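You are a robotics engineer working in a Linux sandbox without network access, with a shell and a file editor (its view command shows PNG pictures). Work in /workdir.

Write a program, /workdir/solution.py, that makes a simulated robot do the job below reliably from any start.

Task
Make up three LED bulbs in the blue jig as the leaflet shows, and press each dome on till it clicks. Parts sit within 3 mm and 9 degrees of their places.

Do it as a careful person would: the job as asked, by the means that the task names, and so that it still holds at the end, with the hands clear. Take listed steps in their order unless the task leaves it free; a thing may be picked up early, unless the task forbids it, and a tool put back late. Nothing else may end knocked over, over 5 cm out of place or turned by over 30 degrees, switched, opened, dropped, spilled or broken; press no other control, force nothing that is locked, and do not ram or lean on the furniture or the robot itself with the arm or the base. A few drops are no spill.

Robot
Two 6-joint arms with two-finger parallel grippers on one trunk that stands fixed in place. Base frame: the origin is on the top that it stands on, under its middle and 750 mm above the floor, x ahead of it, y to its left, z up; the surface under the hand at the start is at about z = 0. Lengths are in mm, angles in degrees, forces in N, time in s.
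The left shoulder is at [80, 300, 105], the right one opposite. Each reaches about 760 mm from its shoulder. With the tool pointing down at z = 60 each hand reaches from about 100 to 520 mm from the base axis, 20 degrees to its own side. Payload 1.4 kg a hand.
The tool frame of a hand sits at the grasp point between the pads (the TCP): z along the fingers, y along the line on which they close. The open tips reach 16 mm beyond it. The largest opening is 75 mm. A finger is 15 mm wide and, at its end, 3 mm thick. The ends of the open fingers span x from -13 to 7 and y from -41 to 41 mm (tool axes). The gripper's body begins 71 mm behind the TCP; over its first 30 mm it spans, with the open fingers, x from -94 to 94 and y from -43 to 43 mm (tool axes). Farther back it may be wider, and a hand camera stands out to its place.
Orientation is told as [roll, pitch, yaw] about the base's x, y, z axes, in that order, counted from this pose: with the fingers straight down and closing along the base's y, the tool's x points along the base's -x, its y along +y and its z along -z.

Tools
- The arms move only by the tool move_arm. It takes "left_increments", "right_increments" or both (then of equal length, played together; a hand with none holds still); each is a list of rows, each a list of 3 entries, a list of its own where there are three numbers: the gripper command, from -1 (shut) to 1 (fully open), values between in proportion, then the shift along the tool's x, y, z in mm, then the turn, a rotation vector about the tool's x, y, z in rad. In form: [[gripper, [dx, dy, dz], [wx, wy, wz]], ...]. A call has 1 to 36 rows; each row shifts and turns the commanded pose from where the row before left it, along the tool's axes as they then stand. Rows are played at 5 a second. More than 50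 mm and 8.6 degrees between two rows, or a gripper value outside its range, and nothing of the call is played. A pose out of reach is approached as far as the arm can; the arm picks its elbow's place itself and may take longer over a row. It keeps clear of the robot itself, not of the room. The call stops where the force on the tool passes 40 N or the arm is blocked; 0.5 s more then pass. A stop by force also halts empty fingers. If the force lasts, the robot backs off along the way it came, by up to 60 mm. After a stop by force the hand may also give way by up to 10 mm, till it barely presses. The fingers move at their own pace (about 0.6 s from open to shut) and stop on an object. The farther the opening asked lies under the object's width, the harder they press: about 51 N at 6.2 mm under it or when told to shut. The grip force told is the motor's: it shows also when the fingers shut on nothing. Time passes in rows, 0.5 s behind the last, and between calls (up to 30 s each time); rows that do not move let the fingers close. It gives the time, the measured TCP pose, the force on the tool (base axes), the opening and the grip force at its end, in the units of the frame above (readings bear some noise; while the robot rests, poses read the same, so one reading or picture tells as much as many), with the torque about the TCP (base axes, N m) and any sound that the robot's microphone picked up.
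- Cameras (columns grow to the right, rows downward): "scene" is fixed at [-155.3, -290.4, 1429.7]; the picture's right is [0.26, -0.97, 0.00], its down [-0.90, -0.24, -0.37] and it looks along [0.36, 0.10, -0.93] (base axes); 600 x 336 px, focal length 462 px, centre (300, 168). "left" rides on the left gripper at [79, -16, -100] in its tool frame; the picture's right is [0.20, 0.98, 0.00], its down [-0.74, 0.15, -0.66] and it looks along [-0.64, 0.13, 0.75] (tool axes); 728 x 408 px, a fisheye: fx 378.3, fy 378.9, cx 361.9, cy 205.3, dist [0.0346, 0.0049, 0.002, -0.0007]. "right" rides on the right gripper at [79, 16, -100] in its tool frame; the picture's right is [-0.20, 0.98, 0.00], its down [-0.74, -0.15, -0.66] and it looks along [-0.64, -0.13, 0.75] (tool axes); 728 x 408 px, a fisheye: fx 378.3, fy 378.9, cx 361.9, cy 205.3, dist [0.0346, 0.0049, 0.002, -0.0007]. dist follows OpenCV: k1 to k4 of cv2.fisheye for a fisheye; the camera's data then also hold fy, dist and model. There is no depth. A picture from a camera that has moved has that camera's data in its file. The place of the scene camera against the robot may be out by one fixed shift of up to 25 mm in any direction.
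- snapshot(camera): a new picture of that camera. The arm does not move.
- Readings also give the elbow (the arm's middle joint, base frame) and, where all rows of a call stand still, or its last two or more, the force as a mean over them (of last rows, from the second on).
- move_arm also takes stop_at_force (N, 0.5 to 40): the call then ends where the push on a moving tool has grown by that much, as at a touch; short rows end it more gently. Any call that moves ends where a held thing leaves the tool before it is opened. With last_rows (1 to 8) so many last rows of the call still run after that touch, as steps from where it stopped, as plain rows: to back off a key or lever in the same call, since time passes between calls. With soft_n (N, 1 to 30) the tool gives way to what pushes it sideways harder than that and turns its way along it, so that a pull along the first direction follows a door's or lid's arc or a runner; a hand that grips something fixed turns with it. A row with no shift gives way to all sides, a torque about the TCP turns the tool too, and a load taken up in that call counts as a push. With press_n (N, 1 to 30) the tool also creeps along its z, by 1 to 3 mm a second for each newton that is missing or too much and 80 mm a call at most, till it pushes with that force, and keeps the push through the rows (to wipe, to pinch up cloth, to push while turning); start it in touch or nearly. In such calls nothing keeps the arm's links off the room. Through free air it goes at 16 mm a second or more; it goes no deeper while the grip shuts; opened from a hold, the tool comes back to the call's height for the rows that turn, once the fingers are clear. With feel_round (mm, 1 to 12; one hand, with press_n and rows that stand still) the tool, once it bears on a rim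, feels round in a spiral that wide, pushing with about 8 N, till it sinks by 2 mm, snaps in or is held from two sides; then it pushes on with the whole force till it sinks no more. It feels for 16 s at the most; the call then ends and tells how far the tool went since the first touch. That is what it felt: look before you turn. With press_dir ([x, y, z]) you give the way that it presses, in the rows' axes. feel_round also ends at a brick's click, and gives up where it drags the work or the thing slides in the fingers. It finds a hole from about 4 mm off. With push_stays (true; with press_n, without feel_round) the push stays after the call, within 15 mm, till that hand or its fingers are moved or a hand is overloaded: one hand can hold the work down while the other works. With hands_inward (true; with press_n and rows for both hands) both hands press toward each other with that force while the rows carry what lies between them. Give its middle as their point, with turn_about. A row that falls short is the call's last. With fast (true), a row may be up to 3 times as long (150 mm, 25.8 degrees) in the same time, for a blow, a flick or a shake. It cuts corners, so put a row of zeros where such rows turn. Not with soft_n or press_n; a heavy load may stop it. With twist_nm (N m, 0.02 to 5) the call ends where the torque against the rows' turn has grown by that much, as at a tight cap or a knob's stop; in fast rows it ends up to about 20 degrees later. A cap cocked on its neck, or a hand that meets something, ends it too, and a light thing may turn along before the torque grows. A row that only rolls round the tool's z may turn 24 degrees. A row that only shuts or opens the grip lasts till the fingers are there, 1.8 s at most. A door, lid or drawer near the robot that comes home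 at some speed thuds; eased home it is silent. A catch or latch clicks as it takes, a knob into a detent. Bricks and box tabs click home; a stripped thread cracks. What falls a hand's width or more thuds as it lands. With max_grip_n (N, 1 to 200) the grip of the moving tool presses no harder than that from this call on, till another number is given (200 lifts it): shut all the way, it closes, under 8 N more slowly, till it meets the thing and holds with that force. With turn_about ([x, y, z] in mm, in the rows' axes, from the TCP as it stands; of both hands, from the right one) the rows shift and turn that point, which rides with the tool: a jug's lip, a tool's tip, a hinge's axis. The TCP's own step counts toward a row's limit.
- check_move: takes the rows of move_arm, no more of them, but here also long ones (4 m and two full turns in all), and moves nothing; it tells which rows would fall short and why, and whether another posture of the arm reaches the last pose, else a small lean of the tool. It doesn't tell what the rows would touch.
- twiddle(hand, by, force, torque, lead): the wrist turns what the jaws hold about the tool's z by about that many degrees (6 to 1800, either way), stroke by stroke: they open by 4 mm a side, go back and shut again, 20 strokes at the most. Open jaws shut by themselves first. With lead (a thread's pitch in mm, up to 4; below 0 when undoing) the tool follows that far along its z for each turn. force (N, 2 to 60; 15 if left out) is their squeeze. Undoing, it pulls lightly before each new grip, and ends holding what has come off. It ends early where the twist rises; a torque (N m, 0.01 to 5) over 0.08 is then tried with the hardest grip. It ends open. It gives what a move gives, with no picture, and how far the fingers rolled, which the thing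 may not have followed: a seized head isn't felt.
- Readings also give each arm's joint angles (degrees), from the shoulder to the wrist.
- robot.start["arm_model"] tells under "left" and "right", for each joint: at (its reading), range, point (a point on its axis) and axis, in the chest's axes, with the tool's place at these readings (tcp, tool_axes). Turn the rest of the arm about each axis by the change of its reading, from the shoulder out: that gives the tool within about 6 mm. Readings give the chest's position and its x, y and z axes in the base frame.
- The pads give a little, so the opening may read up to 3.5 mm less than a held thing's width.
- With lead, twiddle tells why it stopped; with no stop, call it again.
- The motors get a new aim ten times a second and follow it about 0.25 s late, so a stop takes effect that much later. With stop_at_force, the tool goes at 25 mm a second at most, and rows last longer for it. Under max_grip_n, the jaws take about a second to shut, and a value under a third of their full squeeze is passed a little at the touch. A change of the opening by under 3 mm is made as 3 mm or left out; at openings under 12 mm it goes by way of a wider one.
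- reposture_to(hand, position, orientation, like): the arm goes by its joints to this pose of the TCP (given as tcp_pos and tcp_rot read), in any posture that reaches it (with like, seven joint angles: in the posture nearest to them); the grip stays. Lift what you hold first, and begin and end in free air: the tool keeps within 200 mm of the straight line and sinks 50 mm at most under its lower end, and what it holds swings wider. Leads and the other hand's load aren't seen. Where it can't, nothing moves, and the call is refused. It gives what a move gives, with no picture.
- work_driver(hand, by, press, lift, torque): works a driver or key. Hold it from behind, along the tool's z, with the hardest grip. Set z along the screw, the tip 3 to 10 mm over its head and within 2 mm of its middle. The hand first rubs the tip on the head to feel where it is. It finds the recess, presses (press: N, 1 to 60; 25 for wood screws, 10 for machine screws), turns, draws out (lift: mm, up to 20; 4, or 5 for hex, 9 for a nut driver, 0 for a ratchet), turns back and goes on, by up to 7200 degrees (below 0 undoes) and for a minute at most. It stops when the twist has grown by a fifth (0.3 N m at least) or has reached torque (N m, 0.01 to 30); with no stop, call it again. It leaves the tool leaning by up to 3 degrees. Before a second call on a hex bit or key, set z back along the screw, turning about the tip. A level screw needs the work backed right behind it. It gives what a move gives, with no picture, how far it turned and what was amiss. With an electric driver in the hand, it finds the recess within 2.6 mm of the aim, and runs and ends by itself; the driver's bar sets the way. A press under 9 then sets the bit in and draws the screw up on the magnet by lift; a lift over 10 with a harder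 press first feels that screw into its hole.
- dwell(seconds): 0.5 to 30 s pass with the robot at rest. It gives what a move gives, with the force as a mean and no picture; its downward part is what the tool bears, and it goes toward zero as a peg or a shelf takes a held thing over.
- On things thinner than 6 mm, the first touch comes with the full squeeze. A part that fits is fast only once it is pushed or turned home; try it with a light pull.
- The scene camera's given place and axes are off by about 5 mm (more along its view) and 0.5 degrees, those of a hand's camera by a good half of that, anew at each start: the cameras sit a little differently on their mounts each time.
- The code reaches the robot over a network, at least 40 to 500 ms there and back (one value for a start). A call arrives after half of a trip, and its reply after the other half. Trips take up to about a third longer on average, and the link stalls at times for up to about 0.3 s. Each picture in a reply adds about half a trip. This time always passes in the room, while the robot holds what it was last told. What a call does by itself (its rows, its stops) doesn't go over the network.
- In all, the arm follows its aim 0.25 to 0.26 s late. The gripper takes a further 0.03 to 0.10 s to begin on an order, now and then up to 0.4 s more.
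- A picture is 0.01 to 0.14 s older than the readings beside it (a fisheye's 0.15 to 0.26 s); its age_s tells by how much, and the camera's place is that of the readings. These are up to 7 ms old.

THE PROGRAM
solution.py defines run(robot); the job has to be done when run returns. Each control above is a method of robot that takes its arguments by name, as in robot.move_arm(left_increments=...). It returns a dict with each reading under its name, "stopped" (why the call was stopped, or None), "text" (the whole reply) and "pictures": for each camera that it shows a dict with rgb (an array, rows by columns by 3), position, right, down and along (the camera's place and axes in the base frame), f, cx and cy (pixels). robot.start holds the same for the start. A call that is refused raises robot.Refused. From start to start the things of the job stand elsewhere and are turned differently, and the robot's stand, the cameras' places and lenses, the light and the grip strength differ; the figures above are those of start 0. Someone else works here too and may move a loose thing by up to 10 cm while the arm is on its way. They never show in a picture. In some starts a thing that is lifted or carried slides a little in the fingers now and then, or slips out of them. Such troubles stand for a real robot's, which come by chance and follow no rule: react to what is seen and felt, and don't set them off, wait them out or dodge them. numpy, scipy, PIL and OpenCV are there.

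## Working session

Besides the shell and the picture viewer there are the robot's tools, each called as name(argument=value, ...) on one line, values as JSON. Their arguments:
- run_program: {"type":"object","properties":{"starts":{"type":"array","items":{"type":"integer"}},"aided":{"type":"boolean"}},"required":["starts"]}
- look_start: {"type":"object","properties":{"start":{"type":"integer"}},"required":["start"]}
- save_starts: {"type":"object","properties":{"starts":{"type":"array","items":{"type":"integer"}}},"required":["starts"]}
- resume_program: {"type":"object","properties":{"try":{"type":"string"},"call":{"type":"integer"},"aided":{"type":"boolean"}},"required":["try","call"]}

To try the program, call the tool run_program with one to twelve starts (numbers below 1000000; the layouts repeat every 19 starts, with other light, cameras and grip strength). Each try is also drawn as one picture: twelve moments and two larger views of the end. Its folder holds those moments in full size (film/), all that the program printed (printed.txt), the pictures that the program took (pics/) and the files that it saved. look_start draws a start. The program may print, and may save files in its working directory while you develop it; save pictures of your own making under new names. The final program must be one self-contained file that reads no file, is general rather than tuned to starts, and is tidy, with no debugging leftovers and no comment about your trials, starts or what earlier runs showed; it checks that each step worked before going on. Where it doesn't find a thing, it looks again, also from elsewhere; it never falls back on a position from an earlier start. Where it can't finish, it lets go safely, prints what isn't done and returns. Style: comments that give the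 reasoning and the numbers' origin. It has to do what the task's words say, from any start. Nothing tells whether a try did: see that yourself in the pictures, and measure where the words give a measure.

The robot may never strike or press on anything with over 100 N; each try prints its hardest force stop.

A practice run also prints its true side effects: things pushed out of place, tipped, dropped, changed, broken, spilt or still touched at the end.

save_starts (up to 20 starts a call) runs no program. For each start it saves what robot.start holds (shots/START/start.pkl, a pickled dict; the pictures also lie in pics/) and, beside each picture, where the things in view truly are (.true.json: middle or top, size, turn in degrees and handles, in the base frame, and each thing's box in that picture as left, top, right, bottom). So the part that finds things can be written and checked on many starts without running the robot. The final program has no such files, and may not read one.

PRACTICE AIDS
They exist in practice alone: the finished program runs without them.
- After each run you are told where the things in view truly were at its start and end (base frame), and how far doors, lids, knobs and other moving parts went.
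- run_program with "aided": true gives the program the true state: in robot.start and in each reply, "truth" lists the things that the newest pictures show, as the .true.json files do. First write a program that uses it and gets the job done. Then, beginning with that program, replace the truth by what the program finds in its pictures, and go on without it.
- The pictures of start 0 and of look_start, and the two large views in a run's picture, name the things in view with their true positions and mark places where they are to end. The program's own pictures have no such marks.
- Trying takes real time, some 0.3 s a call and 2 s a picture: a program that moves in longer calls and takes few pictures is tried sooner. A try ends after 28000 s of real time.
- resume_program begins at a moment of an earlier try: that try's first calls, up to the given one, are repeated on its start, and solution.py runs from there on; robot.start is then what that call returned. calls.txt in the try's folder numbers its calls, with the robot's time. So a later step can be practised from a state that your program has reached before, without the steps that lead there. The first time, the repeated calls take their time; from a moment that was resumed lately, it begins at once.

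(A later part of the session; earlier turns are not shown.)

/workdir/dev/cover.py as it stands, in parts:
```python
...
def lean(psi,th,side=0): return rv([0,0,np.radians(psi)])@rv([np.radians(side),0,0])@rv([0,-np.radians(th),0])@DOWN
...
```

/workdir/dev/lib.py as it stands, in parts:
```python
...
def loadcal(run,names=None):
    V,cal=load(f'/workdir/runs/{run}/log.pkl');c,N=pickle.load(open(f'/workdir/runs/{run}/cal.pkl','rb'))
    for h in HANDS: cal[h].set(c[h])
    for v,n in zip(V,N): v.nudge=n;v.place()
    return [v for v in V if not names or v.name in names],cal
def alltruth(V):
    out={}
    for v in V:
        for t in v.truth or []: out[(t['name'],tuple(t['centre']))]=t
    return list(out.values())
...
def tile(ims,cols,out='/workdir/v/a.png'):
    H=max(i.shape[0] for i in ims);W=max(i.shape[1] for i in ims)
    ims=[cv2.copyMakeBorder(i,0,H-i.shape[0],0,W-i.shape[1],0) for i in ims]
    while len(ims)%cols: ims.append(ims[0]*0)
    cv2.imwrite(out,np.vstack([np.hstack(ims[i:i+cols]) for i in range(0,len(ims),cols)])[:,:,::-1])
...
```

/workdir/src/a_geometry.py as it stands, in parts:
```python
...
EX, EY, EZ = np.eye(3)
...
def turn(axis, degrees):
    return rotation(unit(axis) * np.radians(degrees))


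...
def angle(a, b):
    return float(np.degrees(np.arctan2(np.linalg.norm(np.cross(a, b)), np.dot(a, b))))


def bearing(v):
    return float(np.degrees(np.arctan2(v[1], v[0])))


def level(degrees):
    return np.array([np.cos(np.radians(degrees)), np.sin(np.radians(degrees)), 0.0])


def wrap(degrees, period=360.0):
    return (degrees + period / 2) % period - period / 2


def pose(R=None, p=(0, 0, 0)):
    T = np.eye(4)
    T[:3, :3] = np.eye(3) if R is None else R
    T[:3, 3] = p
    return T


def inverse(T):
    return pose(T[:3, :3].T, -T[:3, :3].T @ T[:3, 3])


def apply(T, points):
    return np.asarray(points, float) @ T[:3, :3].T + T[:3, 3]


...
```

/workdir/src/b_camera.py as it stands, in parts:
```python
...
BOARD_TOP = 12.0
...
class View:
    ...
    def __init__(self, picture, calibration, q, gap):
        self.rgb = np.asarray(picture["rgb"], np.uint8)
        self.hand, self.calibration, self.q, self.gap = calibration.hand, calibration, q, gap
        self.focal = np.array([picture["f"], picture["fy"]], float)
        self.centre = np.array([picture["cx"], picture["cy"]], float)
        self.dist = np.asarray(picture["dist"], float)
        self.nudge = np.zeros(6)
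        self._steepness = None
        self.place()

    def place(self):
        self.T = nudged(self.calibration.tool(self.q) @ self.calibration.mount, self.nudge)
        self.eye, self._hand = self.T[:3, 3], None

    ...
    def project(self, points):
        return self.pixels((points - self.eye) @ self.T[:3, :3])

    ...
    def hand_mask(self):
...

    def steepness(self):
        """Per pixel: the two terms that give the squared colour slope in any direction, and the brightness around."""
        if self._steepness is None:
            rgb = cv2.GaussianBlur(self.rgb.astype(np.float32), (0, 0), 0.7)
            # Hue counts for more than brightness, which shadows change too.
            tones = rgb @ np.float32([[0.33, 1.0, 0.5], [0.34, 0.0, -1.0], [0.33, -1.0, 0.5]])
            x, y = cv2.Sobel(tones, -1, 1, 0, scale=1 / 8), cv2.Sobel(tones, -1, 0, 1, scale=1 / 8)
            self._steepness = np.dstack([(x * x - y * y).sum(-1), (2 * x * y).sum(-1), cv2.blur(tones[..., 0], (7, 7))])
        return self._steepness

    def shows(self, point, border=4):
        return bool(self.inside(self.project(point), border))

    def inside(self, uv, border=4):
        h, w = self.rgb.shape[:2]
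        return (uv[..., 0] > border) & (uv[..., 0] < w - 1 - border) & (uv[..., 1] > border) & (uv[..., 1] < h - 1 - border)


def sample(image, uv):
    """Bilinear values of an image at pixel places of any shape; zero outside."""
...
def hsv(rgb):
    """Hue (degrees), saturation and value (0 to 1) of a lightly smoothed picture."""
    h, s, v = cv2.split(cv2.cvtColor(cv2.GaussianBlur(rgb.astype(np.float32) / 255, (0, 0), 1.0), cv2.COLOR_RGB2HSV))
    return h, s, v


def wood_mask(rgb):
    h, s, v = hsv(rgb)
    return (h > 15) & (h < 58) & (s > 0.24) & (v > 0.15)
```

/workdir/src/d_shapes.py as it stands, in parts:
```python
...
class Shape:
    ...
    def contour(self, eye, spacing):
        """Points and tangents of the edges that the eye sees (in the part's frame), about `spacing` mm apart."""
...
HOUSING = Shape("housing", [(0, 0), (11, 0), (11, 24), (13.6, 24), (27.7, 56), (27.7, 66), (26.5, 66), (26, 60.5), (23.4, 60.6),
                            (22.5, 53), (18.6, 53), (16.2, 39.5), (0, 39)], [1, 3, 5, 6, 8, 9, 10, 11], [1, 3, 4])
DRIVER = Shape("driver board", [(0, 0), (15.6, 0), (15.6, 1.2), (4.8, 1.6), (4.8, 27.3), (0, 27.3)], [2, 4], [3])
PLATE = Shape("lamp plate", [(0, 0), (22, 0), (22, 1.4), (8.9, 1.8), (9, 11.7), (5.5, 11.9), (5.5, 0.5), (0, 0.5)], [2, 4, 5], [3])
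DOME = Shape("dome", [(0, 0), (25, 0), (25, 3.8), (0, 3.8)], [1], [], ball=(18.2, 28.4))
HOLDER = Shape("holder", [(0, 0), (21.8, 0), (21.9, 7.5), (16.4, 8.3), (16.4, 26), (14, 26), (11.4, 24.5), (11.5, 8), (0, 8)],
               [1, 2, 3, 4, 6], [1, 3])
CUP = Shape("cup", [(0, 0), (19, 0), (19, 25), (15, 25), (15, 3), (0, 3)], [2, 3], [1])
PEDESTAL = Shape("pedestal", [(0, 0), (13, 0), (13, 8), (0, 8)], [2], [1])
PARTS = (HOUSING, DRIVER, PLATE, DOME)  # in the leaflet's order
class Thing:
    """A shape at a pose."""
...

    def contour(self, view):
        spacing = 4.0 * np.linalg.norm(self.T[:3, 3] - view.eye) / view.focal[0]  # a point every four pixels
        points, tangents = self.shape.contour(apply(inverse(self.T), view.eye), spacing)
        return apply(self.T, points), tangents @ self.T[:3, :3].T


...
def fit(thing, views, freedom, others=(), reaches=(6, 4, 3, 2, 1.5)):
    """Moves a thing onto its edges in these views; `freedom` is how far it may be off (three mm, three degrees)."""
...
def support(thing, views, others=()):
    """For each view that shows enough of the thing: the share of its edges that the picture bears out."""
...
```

View /workdir/v/a.png

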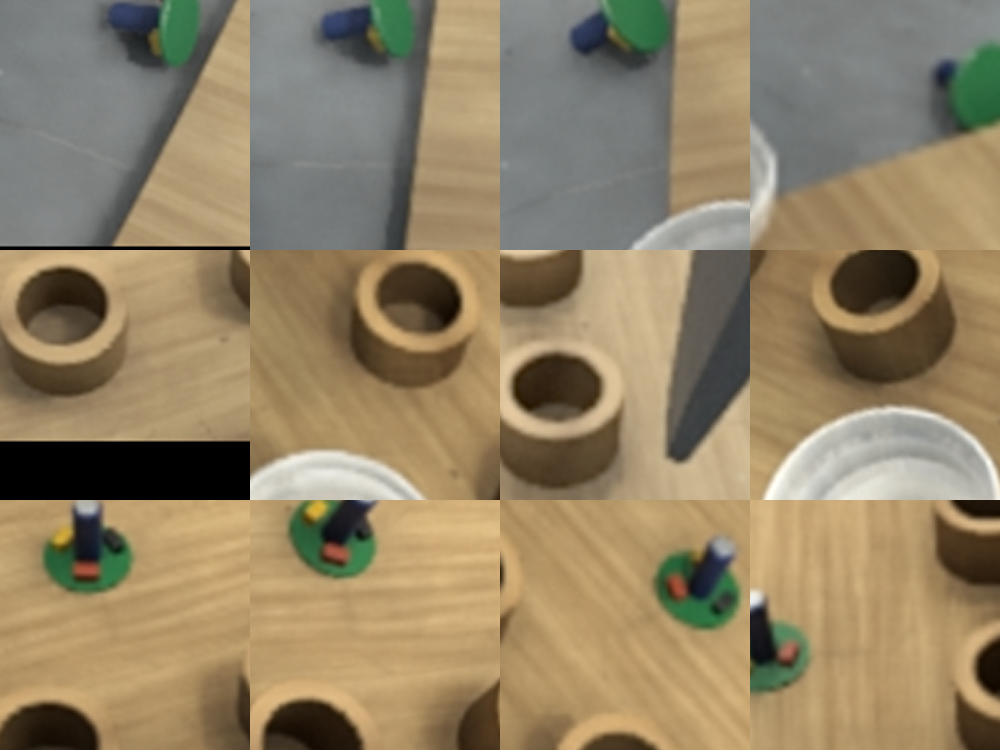

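```bash
cd /workdir; sed -i 's/^CUP = .*/CUP = Shape("cup", [(0, 0), (19, 0), (19, 25), (14, 25), (14, 0.5), (0, 0.5)], [2, 3], [1])/' src/d_shapes.py
python3 - <<'E'
s=open('/workdir/src/b_camera.py').read()
s=s.replace('''        self._steepness = None
        self.place()
''','''        self._steepness = self._edge_map = None
        self.place()
''')
s=s.replace('''    def shows(self, point, border=4):''','''    def edge_map(self):
        """For eight directions across an edge: whether there is such an edge within four pixels, from 0 to 255."""
        if self._edge_map is None:
            a, b, light = cv2.split(self.steepness())
            layers = []
            for t in np.arange(8) * np.pi / 4:
                contrast = np.sqrt(np.maximum(a * np.cos(t) + b * np.sin(t) - 0.6 * np.hypot(a, b), 0) / 0.4)
                layer = np.clip(255 * (contrast / (0.05 * (40 + light)) - 0.4), 0, 255).astype(np.uint8)
                layers.append(cv2.dilate(layer, cv2.getStructuringElement(cv2.MORPH_ELLIPSE, (7, 7))))
            self._edge_map = np.array(layers)
        return self._edge_map

    def shows(self, point, border=4):''')
s=s.replace('''def wood_mask(rgb):
    h, s, v = hsv(rgb)
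    return (h > 15) & (h < 58) & (s > 0.24) & (v > 0.15)
''','''def wood_mask(rgb):
    h, s, v = hsv(rgb)
    return (h > 15) & (h < 58) & (s > 0.24) & (v > 0.15)


def blue_mask(rgb):
    h, s, v = hsv(rgb)
    return (h > 190) & (h < 230) & (s > 0.3) & (v > 0.12)


def green_mask(rgb):
    h, s, v = hsv(rgb)
    return (h > 100) & (h < 175) & (s > 0.3) & (v > 0.08)


def pale_mask(rgb):
    h, s, v = hsv(rgb)
    return (s < 0.27) & (v > 0.25)
''')
open('/workdir/src/b_camera.py','w').write(s)
E
cat > src/e_find.py <<'E'
# ------------------------------------------------------------ the workplace

def grid(xs, ys, z=0.0):
    return np.stack(np.broadcast_arrays(np.asarray(xs, float)[:, None], np.asarray(ys, float)[None], z), -1)


def vote(views, colour, points, reach=380.0):
    """For each point: the share of the views of it in which it has that colour, and how many those are."""
    yes, count = np.zeros((2,) + points.shape[:-1])
    for view in views:
        uv = view.project(points)
        seen = view.inside(uv) & (np.linalg.norm(points - view.eye, axis=-1) < reach) & (sample(view.hand_mask(), uv) == 0)
        if seen.any():
            yes += seen * sample(view.mask(colour), uv)
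            count += seen
    return yes / np.maximum(count, 1), count


def box_distance(points, middle, half):
    d = abs(points - middle) - half
    return np.linalg.norm(np.maximum(d, 0), axis=-1) + np.minimum(d.max(-1), 0)


class Bench:
    """The board and what is fixed to it. Sizes are in the jig's frame: x away from the robot, y to the left."""

    JIG_TOP, HOLDER_PITCH = 32.0, 95.0
    BOARD_MIDDLE, BOARD_HALF = np.array([45.0, 0.0]), np.array([155.0, 440.0])

    def __init__(self, T):
        self.T = T

        def row(shape, x, ys, z):
            return [Thing(shape, T @ pose(p=[x, y, z])) for y in ys]

        self.holders = row(HOLDER, 0, self.HOLDER_PITCH * np.array([1, 0, -1]), self.JIG_TOP)
        self.cups = row(CUP, -10, (215, 290, 365), BOARD_TOP)
        self.pedestals = row(PEDESTAL, -10, (-210, -285, -360), BOARD_TOP)

    @property
    def fixtures(self):
        return self.holders + self.cups + self.pedestals

    def off_board(self, points):
        """How far points lie outside the board's outline; below zero inside."""
        return box_distance(apply(inverse(self.T), points)[..., :2], self.BOARD_MIDDLE, self.BOARD_HALF)

    def ground(self, points):
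        """Height of what a thing would stand on at these places."""
        z = np.where(self.off_board(points) < 0, BOARD_TOP, 0.0)
        z[box_distance(apply(inverse(self.T), points)[..., :2], 0, [37.5, 140]) < 0] = self.JIG_TOP
        for pedestal in self.pedestals:
            z[np.linalg.norm(points[..., :2] - pedestal.T[:2, 3], axis=-1) < PEDESTAL.radius] = BOARD_TOP + PEDESTAL.height
        return z


def find_bench(views):
    """The jig by its blue top, then exactly by its three holders. None if the views don't show it."""
    places = grid(np.arange(120, 560, 2), np.arange(-450, 450, 2), Bench.JIG_TOP)
    blue = (vote(views, blue_mask, places)[0] > 0.45).astype(np.uint8)
    count, labels, stats, _ = cv2.connectedComponentsWithStats(cv2.morphologyEx(blue, cv2.MORPH_OPEN, np.ones((3, 3), np.uint8)))
    for k in 1 + np.argsort(-stats[1:, cv2.CC_STAT_AREA])[:3]:
        middle, sides, degrees = cv2.minAreaRect(places[labels == k][:, :2].astype(np.float32))
        if abs(max(sides) - 280) > 40:
            continue
        holders = Bench(pose(turn(EZ, wrap(degrees, 90)), [*middle, 0])).holders
        for holder in holders:
            fit(holder, nearest_views(views, holder), [8, 8, 0, 0, 0, 0], reaches=(16, 12, 8, 6, 4, 3, 2, 1.5))
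        a, b, c = (holder.T[:3, 3] * [1, 1, 0] for holder in holders)
        if np.linalg.norm(a + c - 2 * b) < 5 and abs(np.linalg.norm(a - c) - 2 * Bench.HOLDER_PITCH) < 5:
            bench = Bench(pose(turn(EZ, bearing(a - c) - 90), (a + b + c) / 3))
            for holder, found in zip(bench.holders, holders):
                holder.T[:3, 3] = found.T[:3, 3]
            return bench
    return None


# ---------------------------------------------------------- finding the parts

# Each part's colour, and the point on its axis (mm up) that shows this colour from most sides.
LOOKS = {HOUSING: (pale_mask, 50.0), DRIVER: (green_mask, 1.0), PLATE: (pale_mask, 3.0), DOME: (pale_mask, 20.0)}
# Degrees by which a part's axis leans when it has fallen over, from the two rings of its outline that then touch.
FALLEN = {HOUSING: 74.0, DRIVER: 113.0, PLATE: 180.0, DOME: 180.0}


def nearest_views(views, thing, count=6):
    views = [view for view in views if view.shows(thing.middle, 10) and np.linalg.norm(view.eye - thing.middle) < 420]
    return sorted(views, key=lambda view: np.linalg.norm(view.eye - thing.middle))[:count]


def lowest(shape, R):
    """How far below its origin a part reaches when turned by R."""
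    depth = np.max(shape.outline[:, 0] * np.hypot(R[0, 2], R[1, 2]) - shape.outline[:, 1] * R[2, 2])
    return max(depth, shape.ball[1] - shape.ball[0] * R[2, 2]) if shape.ball and R[2, 2] < 0.5 else depth


def scan(shape, R, views, places):
    """How well the pictures bear out the part's edges, turned by R, with its origin at each of these nearby places."""
    thing = Thing(shape, pose(R, places.mean(0)))
    total, weight = np.zeros(len(places)), np.full(len(places), 0.3)
    for view in nearest_views(views, thing, 4):
        points, tangents = thing.contour(view, 9.0)
        if len(points) < 8:
            continue
        along = view.project(points + 0.1 * tangents) - view.project(points)
        layer = np.round(np.arctan2(along[:, 0], -along[:, 1]) / (np.pi / 8)).astype(int) % 8
        uv = view.project(points + (places - thing.T[:3, 3])[:, None])
        seen = view.inside(uv)
        u, v = np.moveaxis((uv + 0.5).astype(int) * seen[..., None], -1, 0)
        seen &= view.hand_mask()[v, u] == 0
        total += np.mean(view.edge_map()[layer, v, u] * seen, 1) / 255
        weight += seen.mean(1)
    return total / weight


def guesses(shape, turns, views, bench, places, count):
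    """The likeliest poses of a part that rests, turned in one of these ways, at one of these places."""
    colour, height = LOOKS[shape]
    ground, found = bench.ground(places), []
    coloured = {}
    for R in turns:
        origins = places - height * R[:, 2] * [1, 1, 0] + (ground + lowest(shape, R))[:, None] * EZ
        if not coloured:
            likely = vote(views, colour, origins + height * R[:, 2] + (8 * EX if shape is DRIVER else 0))[0] > 0.3
            tiles = (places[:, 0] // 64 * 1000 + places[:, 1] // 64).astype(int)
            coloured = [np.flatnonzero(likely & (tiles == tile)) for tile in np.unique(tiles[likely])]
        for members in coloured:
            scores = scan(shape, R, views, origins[members])
            found.append((scores.max(), Thing(shape, pose(R, origins[members[scores.argmax()]]))))
    found.sort(key=lambda pair: -pair[0])
    return found[:count]
E
python3 - <<'E'
s=open('/workdir/src/b_camera.py').read()
s=s.replace("self._steepness = self._edge_map = None","self._steepness, self._edge_map, self._masks = None, None, {}")
s=s.replace('''    def steepness(self):''','''    def mask(self, colour):
        if colour not in self._masks:
            self._masks[colour] = colour(self.rgb).astype(np.uint8)
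        return self._masks[colour]

    def steepness(self):''')
open('/workdir/src/b_camera.py','w').write(s)
s=open('/workdir/src/d_shapes.py').read()
s=s.replace('''    def contour(self, view):
        spacing = 4.0 * np.linalg.norm(self.T[:3, 3] - view.eye) / view.focal[0]  # a point every four pixels
''','''    def contour(self, view, pixels_apart=4.0):
        spacing = pixels_apart * np.linalg.norm(self.middle - view.eye) / view.focal[0]
''')
open('/workdir/src/d_shapes.py','w').write(s)
E
cat > dev/t9.py <<'E'
exec(open('/workdir/dev/lib.py').read())
NAME={HOUSING:'housing',DRIVER:'driver',PLATE:'plate',DOME:'dome'}
def truth_in_map(T,bench):
    j=[t for t in T if 'jig' in t['name']][0];A=bench.T@inverse(pose(turn(EZ,j['yaw']+90),[*j['centre'][:2],0]))
    return [(s,apply(A,t['centre']),t) for t in T for s in PARTS if NAME[s] in t['name']]
if __name__=='__main__':
  for r in sys.argv[1:]:
    V,cal=loadcal('006_start'+r);T=alltruth(V);S=[v for v in V if v.name=='survey']
    t0=time.time();b=find_bench(S);print(r,'bench',time.time()-t0,b.T[:3,3],bearing(b.T[:3,0]))
    TT=truth_in_map(T,b)
    P=apply(b.T,grid(np.arange(-170,260,4),np.arange(-540,540,4))).reshape(-1,3)
    for s in PARTS:
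        t0=time.time();G=guesses(s,[np.eye(3)],S,b,P,9);out=[]
        for sc,t in G:
            d=min((np.linalg.norm(c[:2]-t.middle[:2]),NAME[k][:2]) for k,c,_ in TT)
            out.append('%.2f(%s%d)'%(sc,d[1],d[0]))
        print(NAME[s],'%.1fs'%(time.time()-t0),' '.join(out))
E
python3 dev/t9.py 1 2 8
```

```text
1 bench 0.6540815830230713 [259.7  -91.25   0.  ] 0.538010142158557
housing 2.1s 0.73(ho2) 0.69(ho1) 0.66(ho2) 0.63(ho3) 0.53(ho3) 0.47(ho161) 0.47(ho133) 0.45(ho150) 0.40(ho143)
driver 0.1s 0.88(dr3) 0.83(dr2) 0.60(dr4) 0.52(dr8) 0.46(dr13) 0.44(dr19) 0.37(dr20) 0.20(dr21)
plate 0.4s 0.89(pl2) 0.87(pl1) 0.86(pl0) 0.77(pl4) 0.74(pl4) 0.74(pl4) 0.59(pl5) 0.57(pl8) 0.40(dr14)
dome 0.4s 0.81(do0) 0.77(do2) 0.77(do1) 0.50(ho30) 0.49(do92) 0.47(pl4) 0.47(do126) 0.46(ho167) 0.45(ho134)Traceback (most recent call last):
  File "/workdir/dev/t9.py", line 9, in <module>
    t0=time.time();b=find_bench(S);print(r,'bench',time.time()-t0,b.T[:3,3],bearing(b.T[:3,0]))
                                                                  ^^^
AttributeError: 'NoneType' object has no attribute 'T'
```

```bash
cd /workdir; cat > /tmp/t.py <<'E'
exec(open('/workdir/dev/lib.py').read())
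ims=[]
for r in '1 2 5 6 8 13 16 17'.split():
    V,cal=loadcal('006_start'+r);S=[v for v in V if v.name=='survey']
    places = grid(np.arange(120, 560, 2), np.arange(-450, 450, 2), Bench.JIG_TOP)
    sh=vote(S,blue_mask,places)[0];ims.append(np.dstack([(255*sh[::-1,::-1]).astype(np.uint8)]*3))
    T=alltruth(V);j=[t for t in T if 'jig' in t['name']][0]
    p=np.array([j['centre'][0],j['centre'][1]+47,32.]);H=[]
    for v in S:
        if v.shows(p) and np.linalg.norm(v.eye-p)<380 and sample(v.hand_mask(),v.project(p))==0: H.append([float(sample(c,v.project(p))) for c in hsv(v.rgb)])
    print(r,np.percentile(H,[20,50,80],axis=0).T.ravel(),find_bench(S) is not None)
tile(ims,2)
E
python3 /tmp/t.py
```

```text
1 [206.13 207.09 207.8    0.35   0.45   0.47   0.49   0.51   0.54] True
2 [204.41 204.44 206.3    0.32   0.35   0.38   0.5    0.56   0.6 ] False
5 [204.59 205.04 205.78   0.41   0.43   0.45   0.4    0.52   0.61] True
6 [206.76 207.86 208.72   0.3    0.33   0.44   0.35   0.49   0.55] True
8 [206.45 208.95 209.99   0.23   0.33   0.4    0.4    0.53   0.56] False
13 [204.08 205.24 205.96   0.26   0.38   0.39   0.46   0.49   0.62] True
16 [202.49 205.98 206.7    0.23   0.32   0.4    0.33   0.43   0.51] False
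17 [203.72 205.15 205.43   0.4    0.45   0.48   0.45   0.53   0.57] True
```

View /workdir/v/a.png

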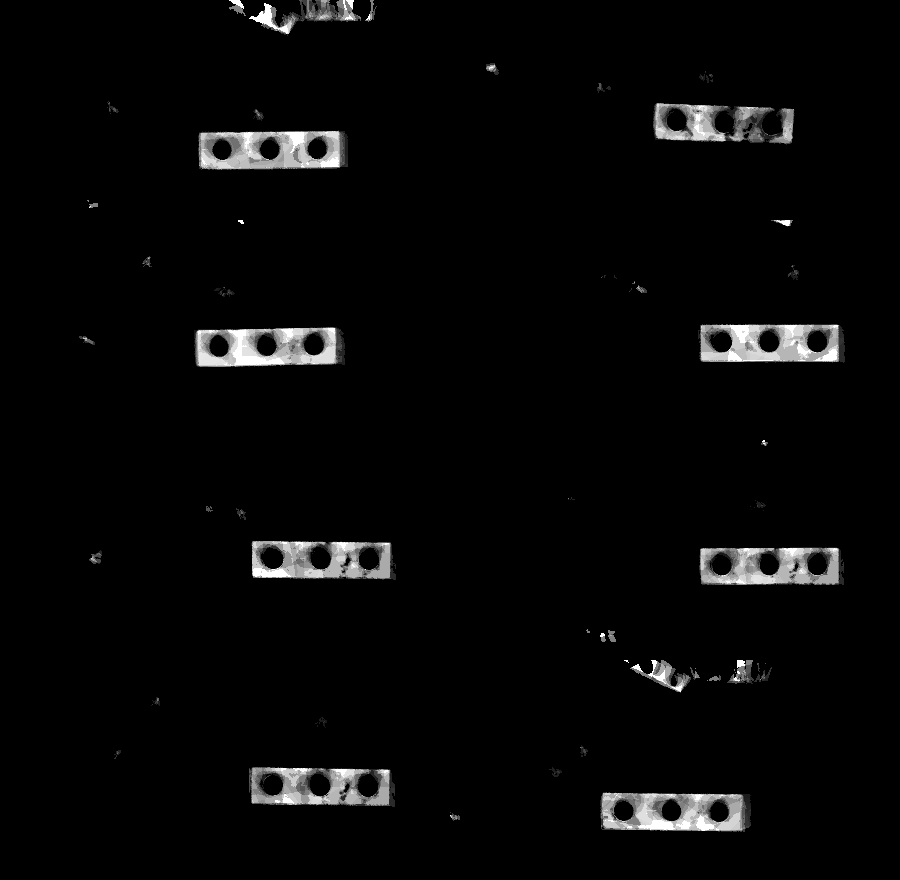

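```bash
cd /workdir; cat > src/e_find.py <<'E'
# ------------------------------------------------------------------- search

def grid(xs, ys, z=0.0):
    return np.stack(np.broadcast_arrays(np.asarray(xs, float)[:, None], np.asarray(ys, float)[None], z), -1).reshape(-1, 3)


def vote(views, colour, points):
    """For each point, the share of the near views of it in which it has that colour."""
    yes, count = np.zeros((2, len(points)))
    for view in views:
        uv = view.project(points)
        seen = view.inside(uv) & (np.linalg.norm(points - view.eye, axis=-1) < 400) & (sample(view.hand_mask(), uv) == 0)
        if seen.any():
            yes += seen * sample(view.mask(colour), uv)
            count += seen
    return yes / np.maximum(count, 1)


def nearest_views(views, thing, count=6):
    def remoteness(view):
        return np.linalg.norm(view.eye - thing.middle) + 150 * sample(view.hand_mask(), view.project(thing.middle))

    return sorted((view for view in views if view.shows(thing.middle, 0) and remoteness(view) < 450), key=remoteness)[:count]


def scan(shape, R, views, origins):
    """How well the pictures bear out the edges of a shape, turned by R, at each of these neighbouring origins."""
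    thing = Thing(shape, pose(R, origins.mean(0)))
    total, weight = np.zeros(len(origins)), np.full(len(origins), 0.2)
    for view in nearest_views(views, thing, 4):
        points, tangents = thing.contour(view, 9.0)
        if len(points) < 8:
            continue
        along = view.project(points + 0.1 * tangents) - view.project(points)
        layer = np.round(np.arctan2(along[:, 0], -along[:, 1]) / (np.pi / 8)).astype(int) % 8
        uv = view.project(points + (origins - thing.T[:3, 3])[:, None])
        seen = view.inside(uv)
        u, v = np.moveaxis((uv + 0.5).astype(int) * seen[..., None], -1, 0)
        seen &= view.hand_mask()[v, u] == 0
        total += np.mean(view.edge_map()[layer, v, u] * seen, 1) / 255
        weight += seen.mean(1)
    return total / weight


def guesses(shape, R, views, origins):
    """The best of these origins in each square of 48 mm, as (score, thing)."""
    squares, found = origins[:, 0] // 48 * 1000 + origins[:, 1] // 48, []
    for square in np.unique(squares):
        members = origins[squares == square]
        scores = scan(shape, R, views, members)
        found.append((scores.max(), Thing(shape, pose(R, members[scores.argmax()]))))
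    return found


def best_apart(scored, count):
    """The best things that differ from each other in place or lean."""
    kept = []
    for score, thing in sorted(scored, key=lambda pair: -pair[0]):
        if len(kept) < count and score > 0.25 and not any(
                np.linalg.norm(thing.middle - other.middle) < 14 and angle(thing.axis, other.axis) < 25 for other in kept):
            kept.append(thing)
    return kept


# ------------------------------------------------------------ the workplace

def box_distance(points, middle, half):
    d = abs(points - middle) - half
    return np.linalg.norm(np.maximum(d, 0), axis=-1) + np.minimum(d.max(-1), 0)


class Bench:
    """The board and what is fixed to it. Measures are in the jig's frame: x away from the robot, y to the left."""

    JIG_TOP, JIG_HALF, HOLDER_PITCH = 32.0, np.array([37.5, 140.0]), 95.0
    BOARD_MIDDLE, BOARD_HALF = np.array([45.0, 0.0]), np.array([155.0, 440.0])

    def __init__(self, holders):
        left, middle, right = (holder.T[:3, 3] * [1, 1, 0] for holder in holders)
        self.T = pose(turn(EZ, bearing(left - right) - 90), (left + middle + right) / 3)
        self.holders = holders
        self.cups = [Thing(CUP, self.T @ pose(p=[-10, y, BOARD_TOP])) for y in (215, 290, 365)]
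        self.pedestals = [Thing(PEDESTAL, self.T @ pose(p=[-10, y, BOARD_TOP])) for y in (-210, -285, -360)]
        self.fixtures = self.holders + self.cups + self.pedestals

    def off_board(self, points):
        """How far points lie outside the board's outline; below zero inside."""
        return box_distance(apply(inverse(self.T), points)[..., :2], self.BOARD_MIDDLE, self.BOARD_HALF)

    def ground(self, points):
        """Height of what a thing would stand on at these places."""
        z = np.where(self.off_board(points) < 0, BOARD_TOP, 0.0)
        z[box_distance(apply(inverse(self.T), points)[..., :2], 0, self.JIG_HALF) < 0] = self.JIG_TOP
        for pedestal in self.pedestals:
            z[np.linalg.norm(points[..., :2] - pedestal.T[:2, 3], axis=-1) < PEDESTAL.radius] = BOARD_TOP + PEDESTAL.height
        return z

    def places(self):
        """Where a loose part may be: the board and a hand's width round it, every 4 mm."""
        return apply(self.T, grid(np.arange(-200, 260, 4), np.arange(-560, 560, 4)))


def find_bench(views):
    """The jig: three holders in a row, with blue between them. None if the views don't show that."""
    holders = best_apart(guesses(HOLDER, np.eye(3), views, grid(np.arange(150, 500, 4), np.arange(-420, 420, 4), Bench.JIG_TOP)), 9)
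    for holder in holders:
        fit(holder, nearest_views(views, holder), [5, 5, 0, 0, 0, 0], reaches=(8, 6, 4, 3, 2, 1.5))
    for row in combinations(sorted(holders, key=lambda holder: -holder.T[1, 3]), 3):
        a, b, c = (holder.T[:3, 3] for holder in row)
        if (np.linalg.norm(a + c - 2 * b) < 5 and abs(np.linalg.norm(a - c) - 2 * Bench.HOLDER_PITCH) < 5
                and vote(views, blue_mask, np.array([a + b, b + c]) / 2).mean() > 0.2):
            return Bench(list(row))
    return None


# ---------------------------------------------------------- finding the parts

# Each part's colour, and a ring on it (radius, height) that shows this colour from most sides.
LOOKS = {HOUSING: (pale_mask, 18.0, 50.0), DRIVER: (green_mask, 13.0, 1.0), PLATE: (pale_mask, 12.0, 2.0), DOME: (pale_mask, 15.0, 20.0)}
# Degrees by which a part leans when it has fallen over, from the two corners of its outline that then touch.
FALLEN = {HOUSING: 74.0, DRIVER: 113.0, PLATE: 139.0, DOME: 100.0}
BORNE_OUT = 0.42  # true parts get 0.5 to 0.95 of their edges borne out, chance patterns under 0.35


def lowest(shape, R):
    """How far below its origin a part reaches when turned by R."""
    depth = np.max(shape.outline[:, 0] * np.hypot(R[0, 2], R[1, 2]) - shape.outline[:, 1] * R[2, 2])
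    return max(depth, shape.ball[1] - shape.ball[0] * R[2, 2]) if shape.ball and R[2, 2] < 0.5 else depth


def colour_share(shape, R, views, origins):
    colour, radius, height = LOOKS[shape]
    ring = np.array([radius * level(a) + height * EZ for a in range(0, 360, 90)]) @ R.T
    return vote(views, colour, (origins[:, None] + ring).reshape(-1, 3)).reshape(len(origins), -1).mean(1)


def belief(thing, views, others):
    """How well edges and colour bear out a thing, from 0 to 1; a single view counts for a little less."""
    shares = support(thing, views, others)
    coloured = colour_share(thing.shape, thing.T[:3, :3], views, thing.T[None, :3, 3])[0]
    return np.sum(shares) / (len(shares) + 0.15) * min(1.0, coloured / 0.4)


def search(shape, views, bench, places, known, count, fallen=False):
    """Up to `count` parts of this shape at these places, standing or else fallen over, that aren't known yet."""
    for thing in known:
        places = places[np.linalg.norm(places[:, :2] - thing.middle[:2], axis=1) > thing.shape.radius * (thing.shape is not PEDESTAL)]
    turns = [turn(EZ, a) @ turn(EY, FALLEN[shape]) for a in range(0, 360, 15)] if fallen else [np.eye(3)]
    places = places + (bench.ground(places) + lowest(shape, turns[0]) + LOOKS[shape][2] * turns[0][2, 2])[:, None] * EZ
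    places = places[colour_share(shape, turns[0], views, places - LOOKS[shape][2] * turns[0][:, 2]) > (0.1 if fallen else 0.25)]
    scored = [pair for R in turns for pair in guesses(shape, R, views, places - LOOKS[shape][2] * R[:, 2])]
    candidates = best_apart(scored, 2 * count + 4)
    rated = []
    for thing in candidates:
        near = nearest_views(views, thing)
        fit(thing, near, [5, 5, 3, 8, 8, 8 * fallen], known, reaches=(10, 8, 6, 4, 3, 2, 2))
        rated.append((belief(thing, near, known), thing))
    return sorted(rated, key=lambda pair: -pair[0])
E
sed -i '1i from itertools import combinations\n' src/a_geometry.py
sed -i 's/(h > 190) & (h < 230) & (s > 0.3)/(h > 190) \& (h < 230) \& (s > 0.24)/' src/b_camera.py
cat > dev/t9.py <<'E'
exec(open('/workdir/dev/lib.py').read())
NAME={HOUSING:'housing',DRIVER:'driver',PLATE:'plate',DOME:'dome'}
def truth_in_map(T,bench):
    j=[t for t in T if 'jig' in t['name']][0];A=bench.T@inverse(pose(turn(EZ,j['yaw']+90),[*j['centre'][:2],0]))
    return [(s,apply(A,t['centre']),t) for t in T for s in PARTS if NAME[s] in t['name']]
if __name__=='__main__':
  for r in sys.argv[1:]:
    V,cal=loadcal('006_start'+r);T=alltruth(V);S=[v for v in V if v.name=='survey']
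    t0=time.time();b=find_bench(S);print(r,'bench %.1fs'%(time.time()-t0),b.T[:3,3],bearing(b.T[:3,0]))
    TT=truth_in_map(T,b);P=b.places()
    for s in PARTS:
      for fallen in (False,True)[:1+any(k is s and t['tilt']>50 for k,c,t in TT)]:
        t0=time.time();G=search(s,S,b,P,b.fixtures,3,fallen);out=[]
        for sc,t in G[:6]:
            d=min((np.linalg.norm(c-t.middle),NAME[k][:2],i['tilt']) for k,c,i in TT)
            out.append('%.2f(%s%d'%(sc,d[1],d[0])+(' t%d/%d)'%(t.tilt,d[2]) if d[0]<15 else ')'))
        print(' ',NAME[s][:2],'F'*fallen,'%.0fs'%(time.time()-t0),' '.join(out))
E
python3 dev/t9.py 1 2 5 6 > /tmp/a & python3 dev/t9.py 8 13 16 17 > /tmp/b; wait; cat /tmp/a /tmp/b
```

```text
1 bench 2.4s [259.7  -91.26   0.  ] 0.54161612160412
  ho  4s 0.71(ho1 t1/0) 0.55(ho0 t0/0) 0.24(ho147) 0.22(do130) 0.21(ho163) 0.20(ho141)
  ho F 35s 0.74(ho2 t74/74) 0.41(ho24) 0.39(dr21) 0.27(ho221) 0.24(do93) 0.23(ho137)
  dr  2s 0.87(dr1 t0/0) 0.79(dr0 t0/0) 0.79(dr1 t0/0) 0.48(dr15) 0.00(dr13 t19/0)
  pl  1s 0.84(pl0 t0/0) 0.84(pl0 t0/0) 0.84(pl0 t0/0) 0.34(pl17) 0.27(pl15) 0.23(pl14 t19/0)
  do  1s 0.83(do0 t2/0) 0.78(do1 t1/0) 0.77(do0 t0/0) 0.73(do1 t1/0) 0.36(do127) 0.29(pl23)
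2 bench 2.2s [312.68 -99.41   0.  ] -2.2545141175231485
  ho  3s 0.64(ho0 t0/0) 0.52(ho0 t0/0) 0.48(ho0 t1/0) 0.27(do118) 0.24(dr190) 0.22(do74)
  dr  1s 0.90(dr0 t0/0) 0.86(dr0 t0/0) 0.32(dr5 t11/113) 0.19(dr11 t2/0) 0.15(dr13 t23/0)
  dr F 3s 0.84(dr1 t115/113) 0.21(dr4 t107/0) 0.18(dr7 t119/0) 0.13(dr6 t111/0) 0.13(dr4 t118/0) 0.09(dr16)
  pl  3s 0.88(pl0 t0/0) 0.84(pl0 t0/0) 0.83(pl0 t0/0) 0.31(dr6 t24/113) 0.23(dr174) 0.20(do99)
  do  1s 0.85(do0 t1/0) 0.83(do0 t0/0) 0.82(do0 t1/0) 0.63(ho28) 0.38(do114) 0.32(dr140)
5 bench 2.1s [306.28 -84.1    0.  ] 1.216656928347737
  ho  3s 0.58(ho0 t0/0) 0.52(ho0 t1/0) 0.22(dr130) 0.22(dr85) 0.20(dr79) 0.19(dr136)
  ho F 35s 0.65(ho0 t73/74) 0.58(pl134) 0.50(do131) 0.23(dr21) 0.23(do137) 0.21(ho26)
  dr  1s 0.85(dr0 t0/0) 0.78(dr0 t0/0) 0.74(dr0 t0/0) 0.16(dr12 t2/0) 0.00(dr19)
  pl  1s 0.86(pl0 t0/0) 0.84(pl0 t0/0) 0.80(pl0 t0/0) 0.37(pl16) 0.22(pl14 t15/0) 0.20(dr8 t15/0)
  do  1s 0.81(do0 t0/0) 0.75(do0 t0/0) 0.66(do2 t8/22) 0.37(do110) 0.34(do141) 0.33(pl23)
6 bench 2.0s [ 314.2  -190.21    0.  ] 0.01335515802684114
  ho  3s 0.62(ho1 t1/0) 0.60(ho0 t0/0) 0.59(ho1 t1/0) 0.23(dr191) 0.21(dr185) 0.21(dr75)
  dr  1s 0.88(dr0 t0/0) 0.85(dr0 t0/0) 0.85(dr0 t0/0)
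  pl  1s 0.86(pl0 t0/0) 0.85(pl0 t0/0) 0.80(pl0 t0/0) 0.26(pl16) 0.21(pl18) 0.20(pl17)
  do  1s 0.78(do0 t0/0) 0.74(do0 t0/0) 0.67(do2 t5/23) 0.45(do133) 0.33(dr144) 0.30(dr88)
8 bench 2.6s [ 320.3  -193.31    0.  ] -0.5146508319292279
  ho  3s 0.56(ho0 t0/0) 0.50(ho1 t1/0) 0.43(ho1 t0/0) 0.26(dr156) 0.25(do151) 0.24(dr161)
  dr  1s 0.89(dr0 t1/0) 0.76(dr1 t1/0) 0.60(dr1 t5/0) 0.32(dr7 t4/32)
  pl  2s 0.85(pl0 t0/0) 0.85(pl0 t0/0) 0.82(pl0 t0/0) 0.46(do125) 0.30(do126) 0.26(do159)
  do  3s 0.85(do1 t2/0) 0.84(do0 t1/0) 0.82(do2 t17/18) 0.36(do141) 0.33(do154) 0.33(do222)
13 bench 2.3s [ 308.06 -190.21    0.  ] 0.09439409605126568
  ho  5s 0.67(ho1 t1/0) 0.66(ho1 t1/0) 0.60(ho1 t0/0) 0.23(ho133) 0.23(ho169) 0.19(dr102)
  dr  2s 0.89(dr1 t0/0) 0.87(dr0 t0/0) 0.27(dr6 t5/113) 0.12(dr17)
  dr F 3s 0.85(dr1 t116/113) 0.39(dr5 t113/113) 0.37(dr17) 0.21(dr17) 0.16(dr2 t111/0) 0.11(dr5 t119/0)
  pl  2s 0.82(pl0 t1/0) 0.80(pl0 t1/0) 0.78(pl0 t1/0) 0.35(dr7 t11/113) 0.34(pl12 t21/0) 0.25(dr14 t20/113)
  do  1s 0.80(do0 t1/0) 0.80(do1 t1/0) 0.74(do1 t1/0) 0.33(do168) 0.33(dr127) 0.30(dr113)
16 bench 2.1s [ 306.97 -191.78    0.  ] -0.8447903905547286
  ho  3s 0.71(ho0 t1/0) 0.63(ho0 t0/0) 0.30(ho9 t6/74) 0.26(dr119) 0.25(dr155) 0.23(dr108)
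  ho F 31s 0.74(ho0 t72/74) 0.73(ho0 t72/74) 0.51(do103) 0.37(do128) 0.35(do129) 0.29(dr135)
  dr  2s 0.88(dr0 t1/0) 0.83(dr1 t0/0) 0.77(dr1 t0/0) 0.10(dr13 t14/0)
  pl  1s 0.88(pl0 t0/0) 0.87(pl0 t0/0) 0.86(pl0 t0/0) 0.28(ho17) 0.25(pl16) 0.21(dr128)
  do  3s 0.82(do0 t0/0) 0.80(do0 t0/0) 0.79(do0 t2/0) 0.43(ho34) 0.36(do92) 0.35(dr120)
17 bench 2.2s [256.18   5.62   0.  ] -0.7243825748447537
  ho  4s 0.61(ho2 t0/0) 0.51(ho0 t0/0) 0.49(ho1 t0/0) 0.23(dr130) 0.22(dr137) 0.20(do153)
  dr  2s 0.86(dr1 t0/0) 0.84(dr1 t0/0) 0.77(dr1 t2/0) 0.13(dr11 t1/0)
  pl  3s 0.85(pl0 t0/0) 0.85(pl0 t0/0) 0.84(pl0 t0/0) 0.32(pl12 t25/0) 0.32(pl15) 0.26(dr110)
  do  3s 0.81(do0 t1/0) 0.79(do1 t0/0) 0.78(do1 t0/0) 0.72(do2 t5/0) 0.30(do162) 0.29(dr129)
```

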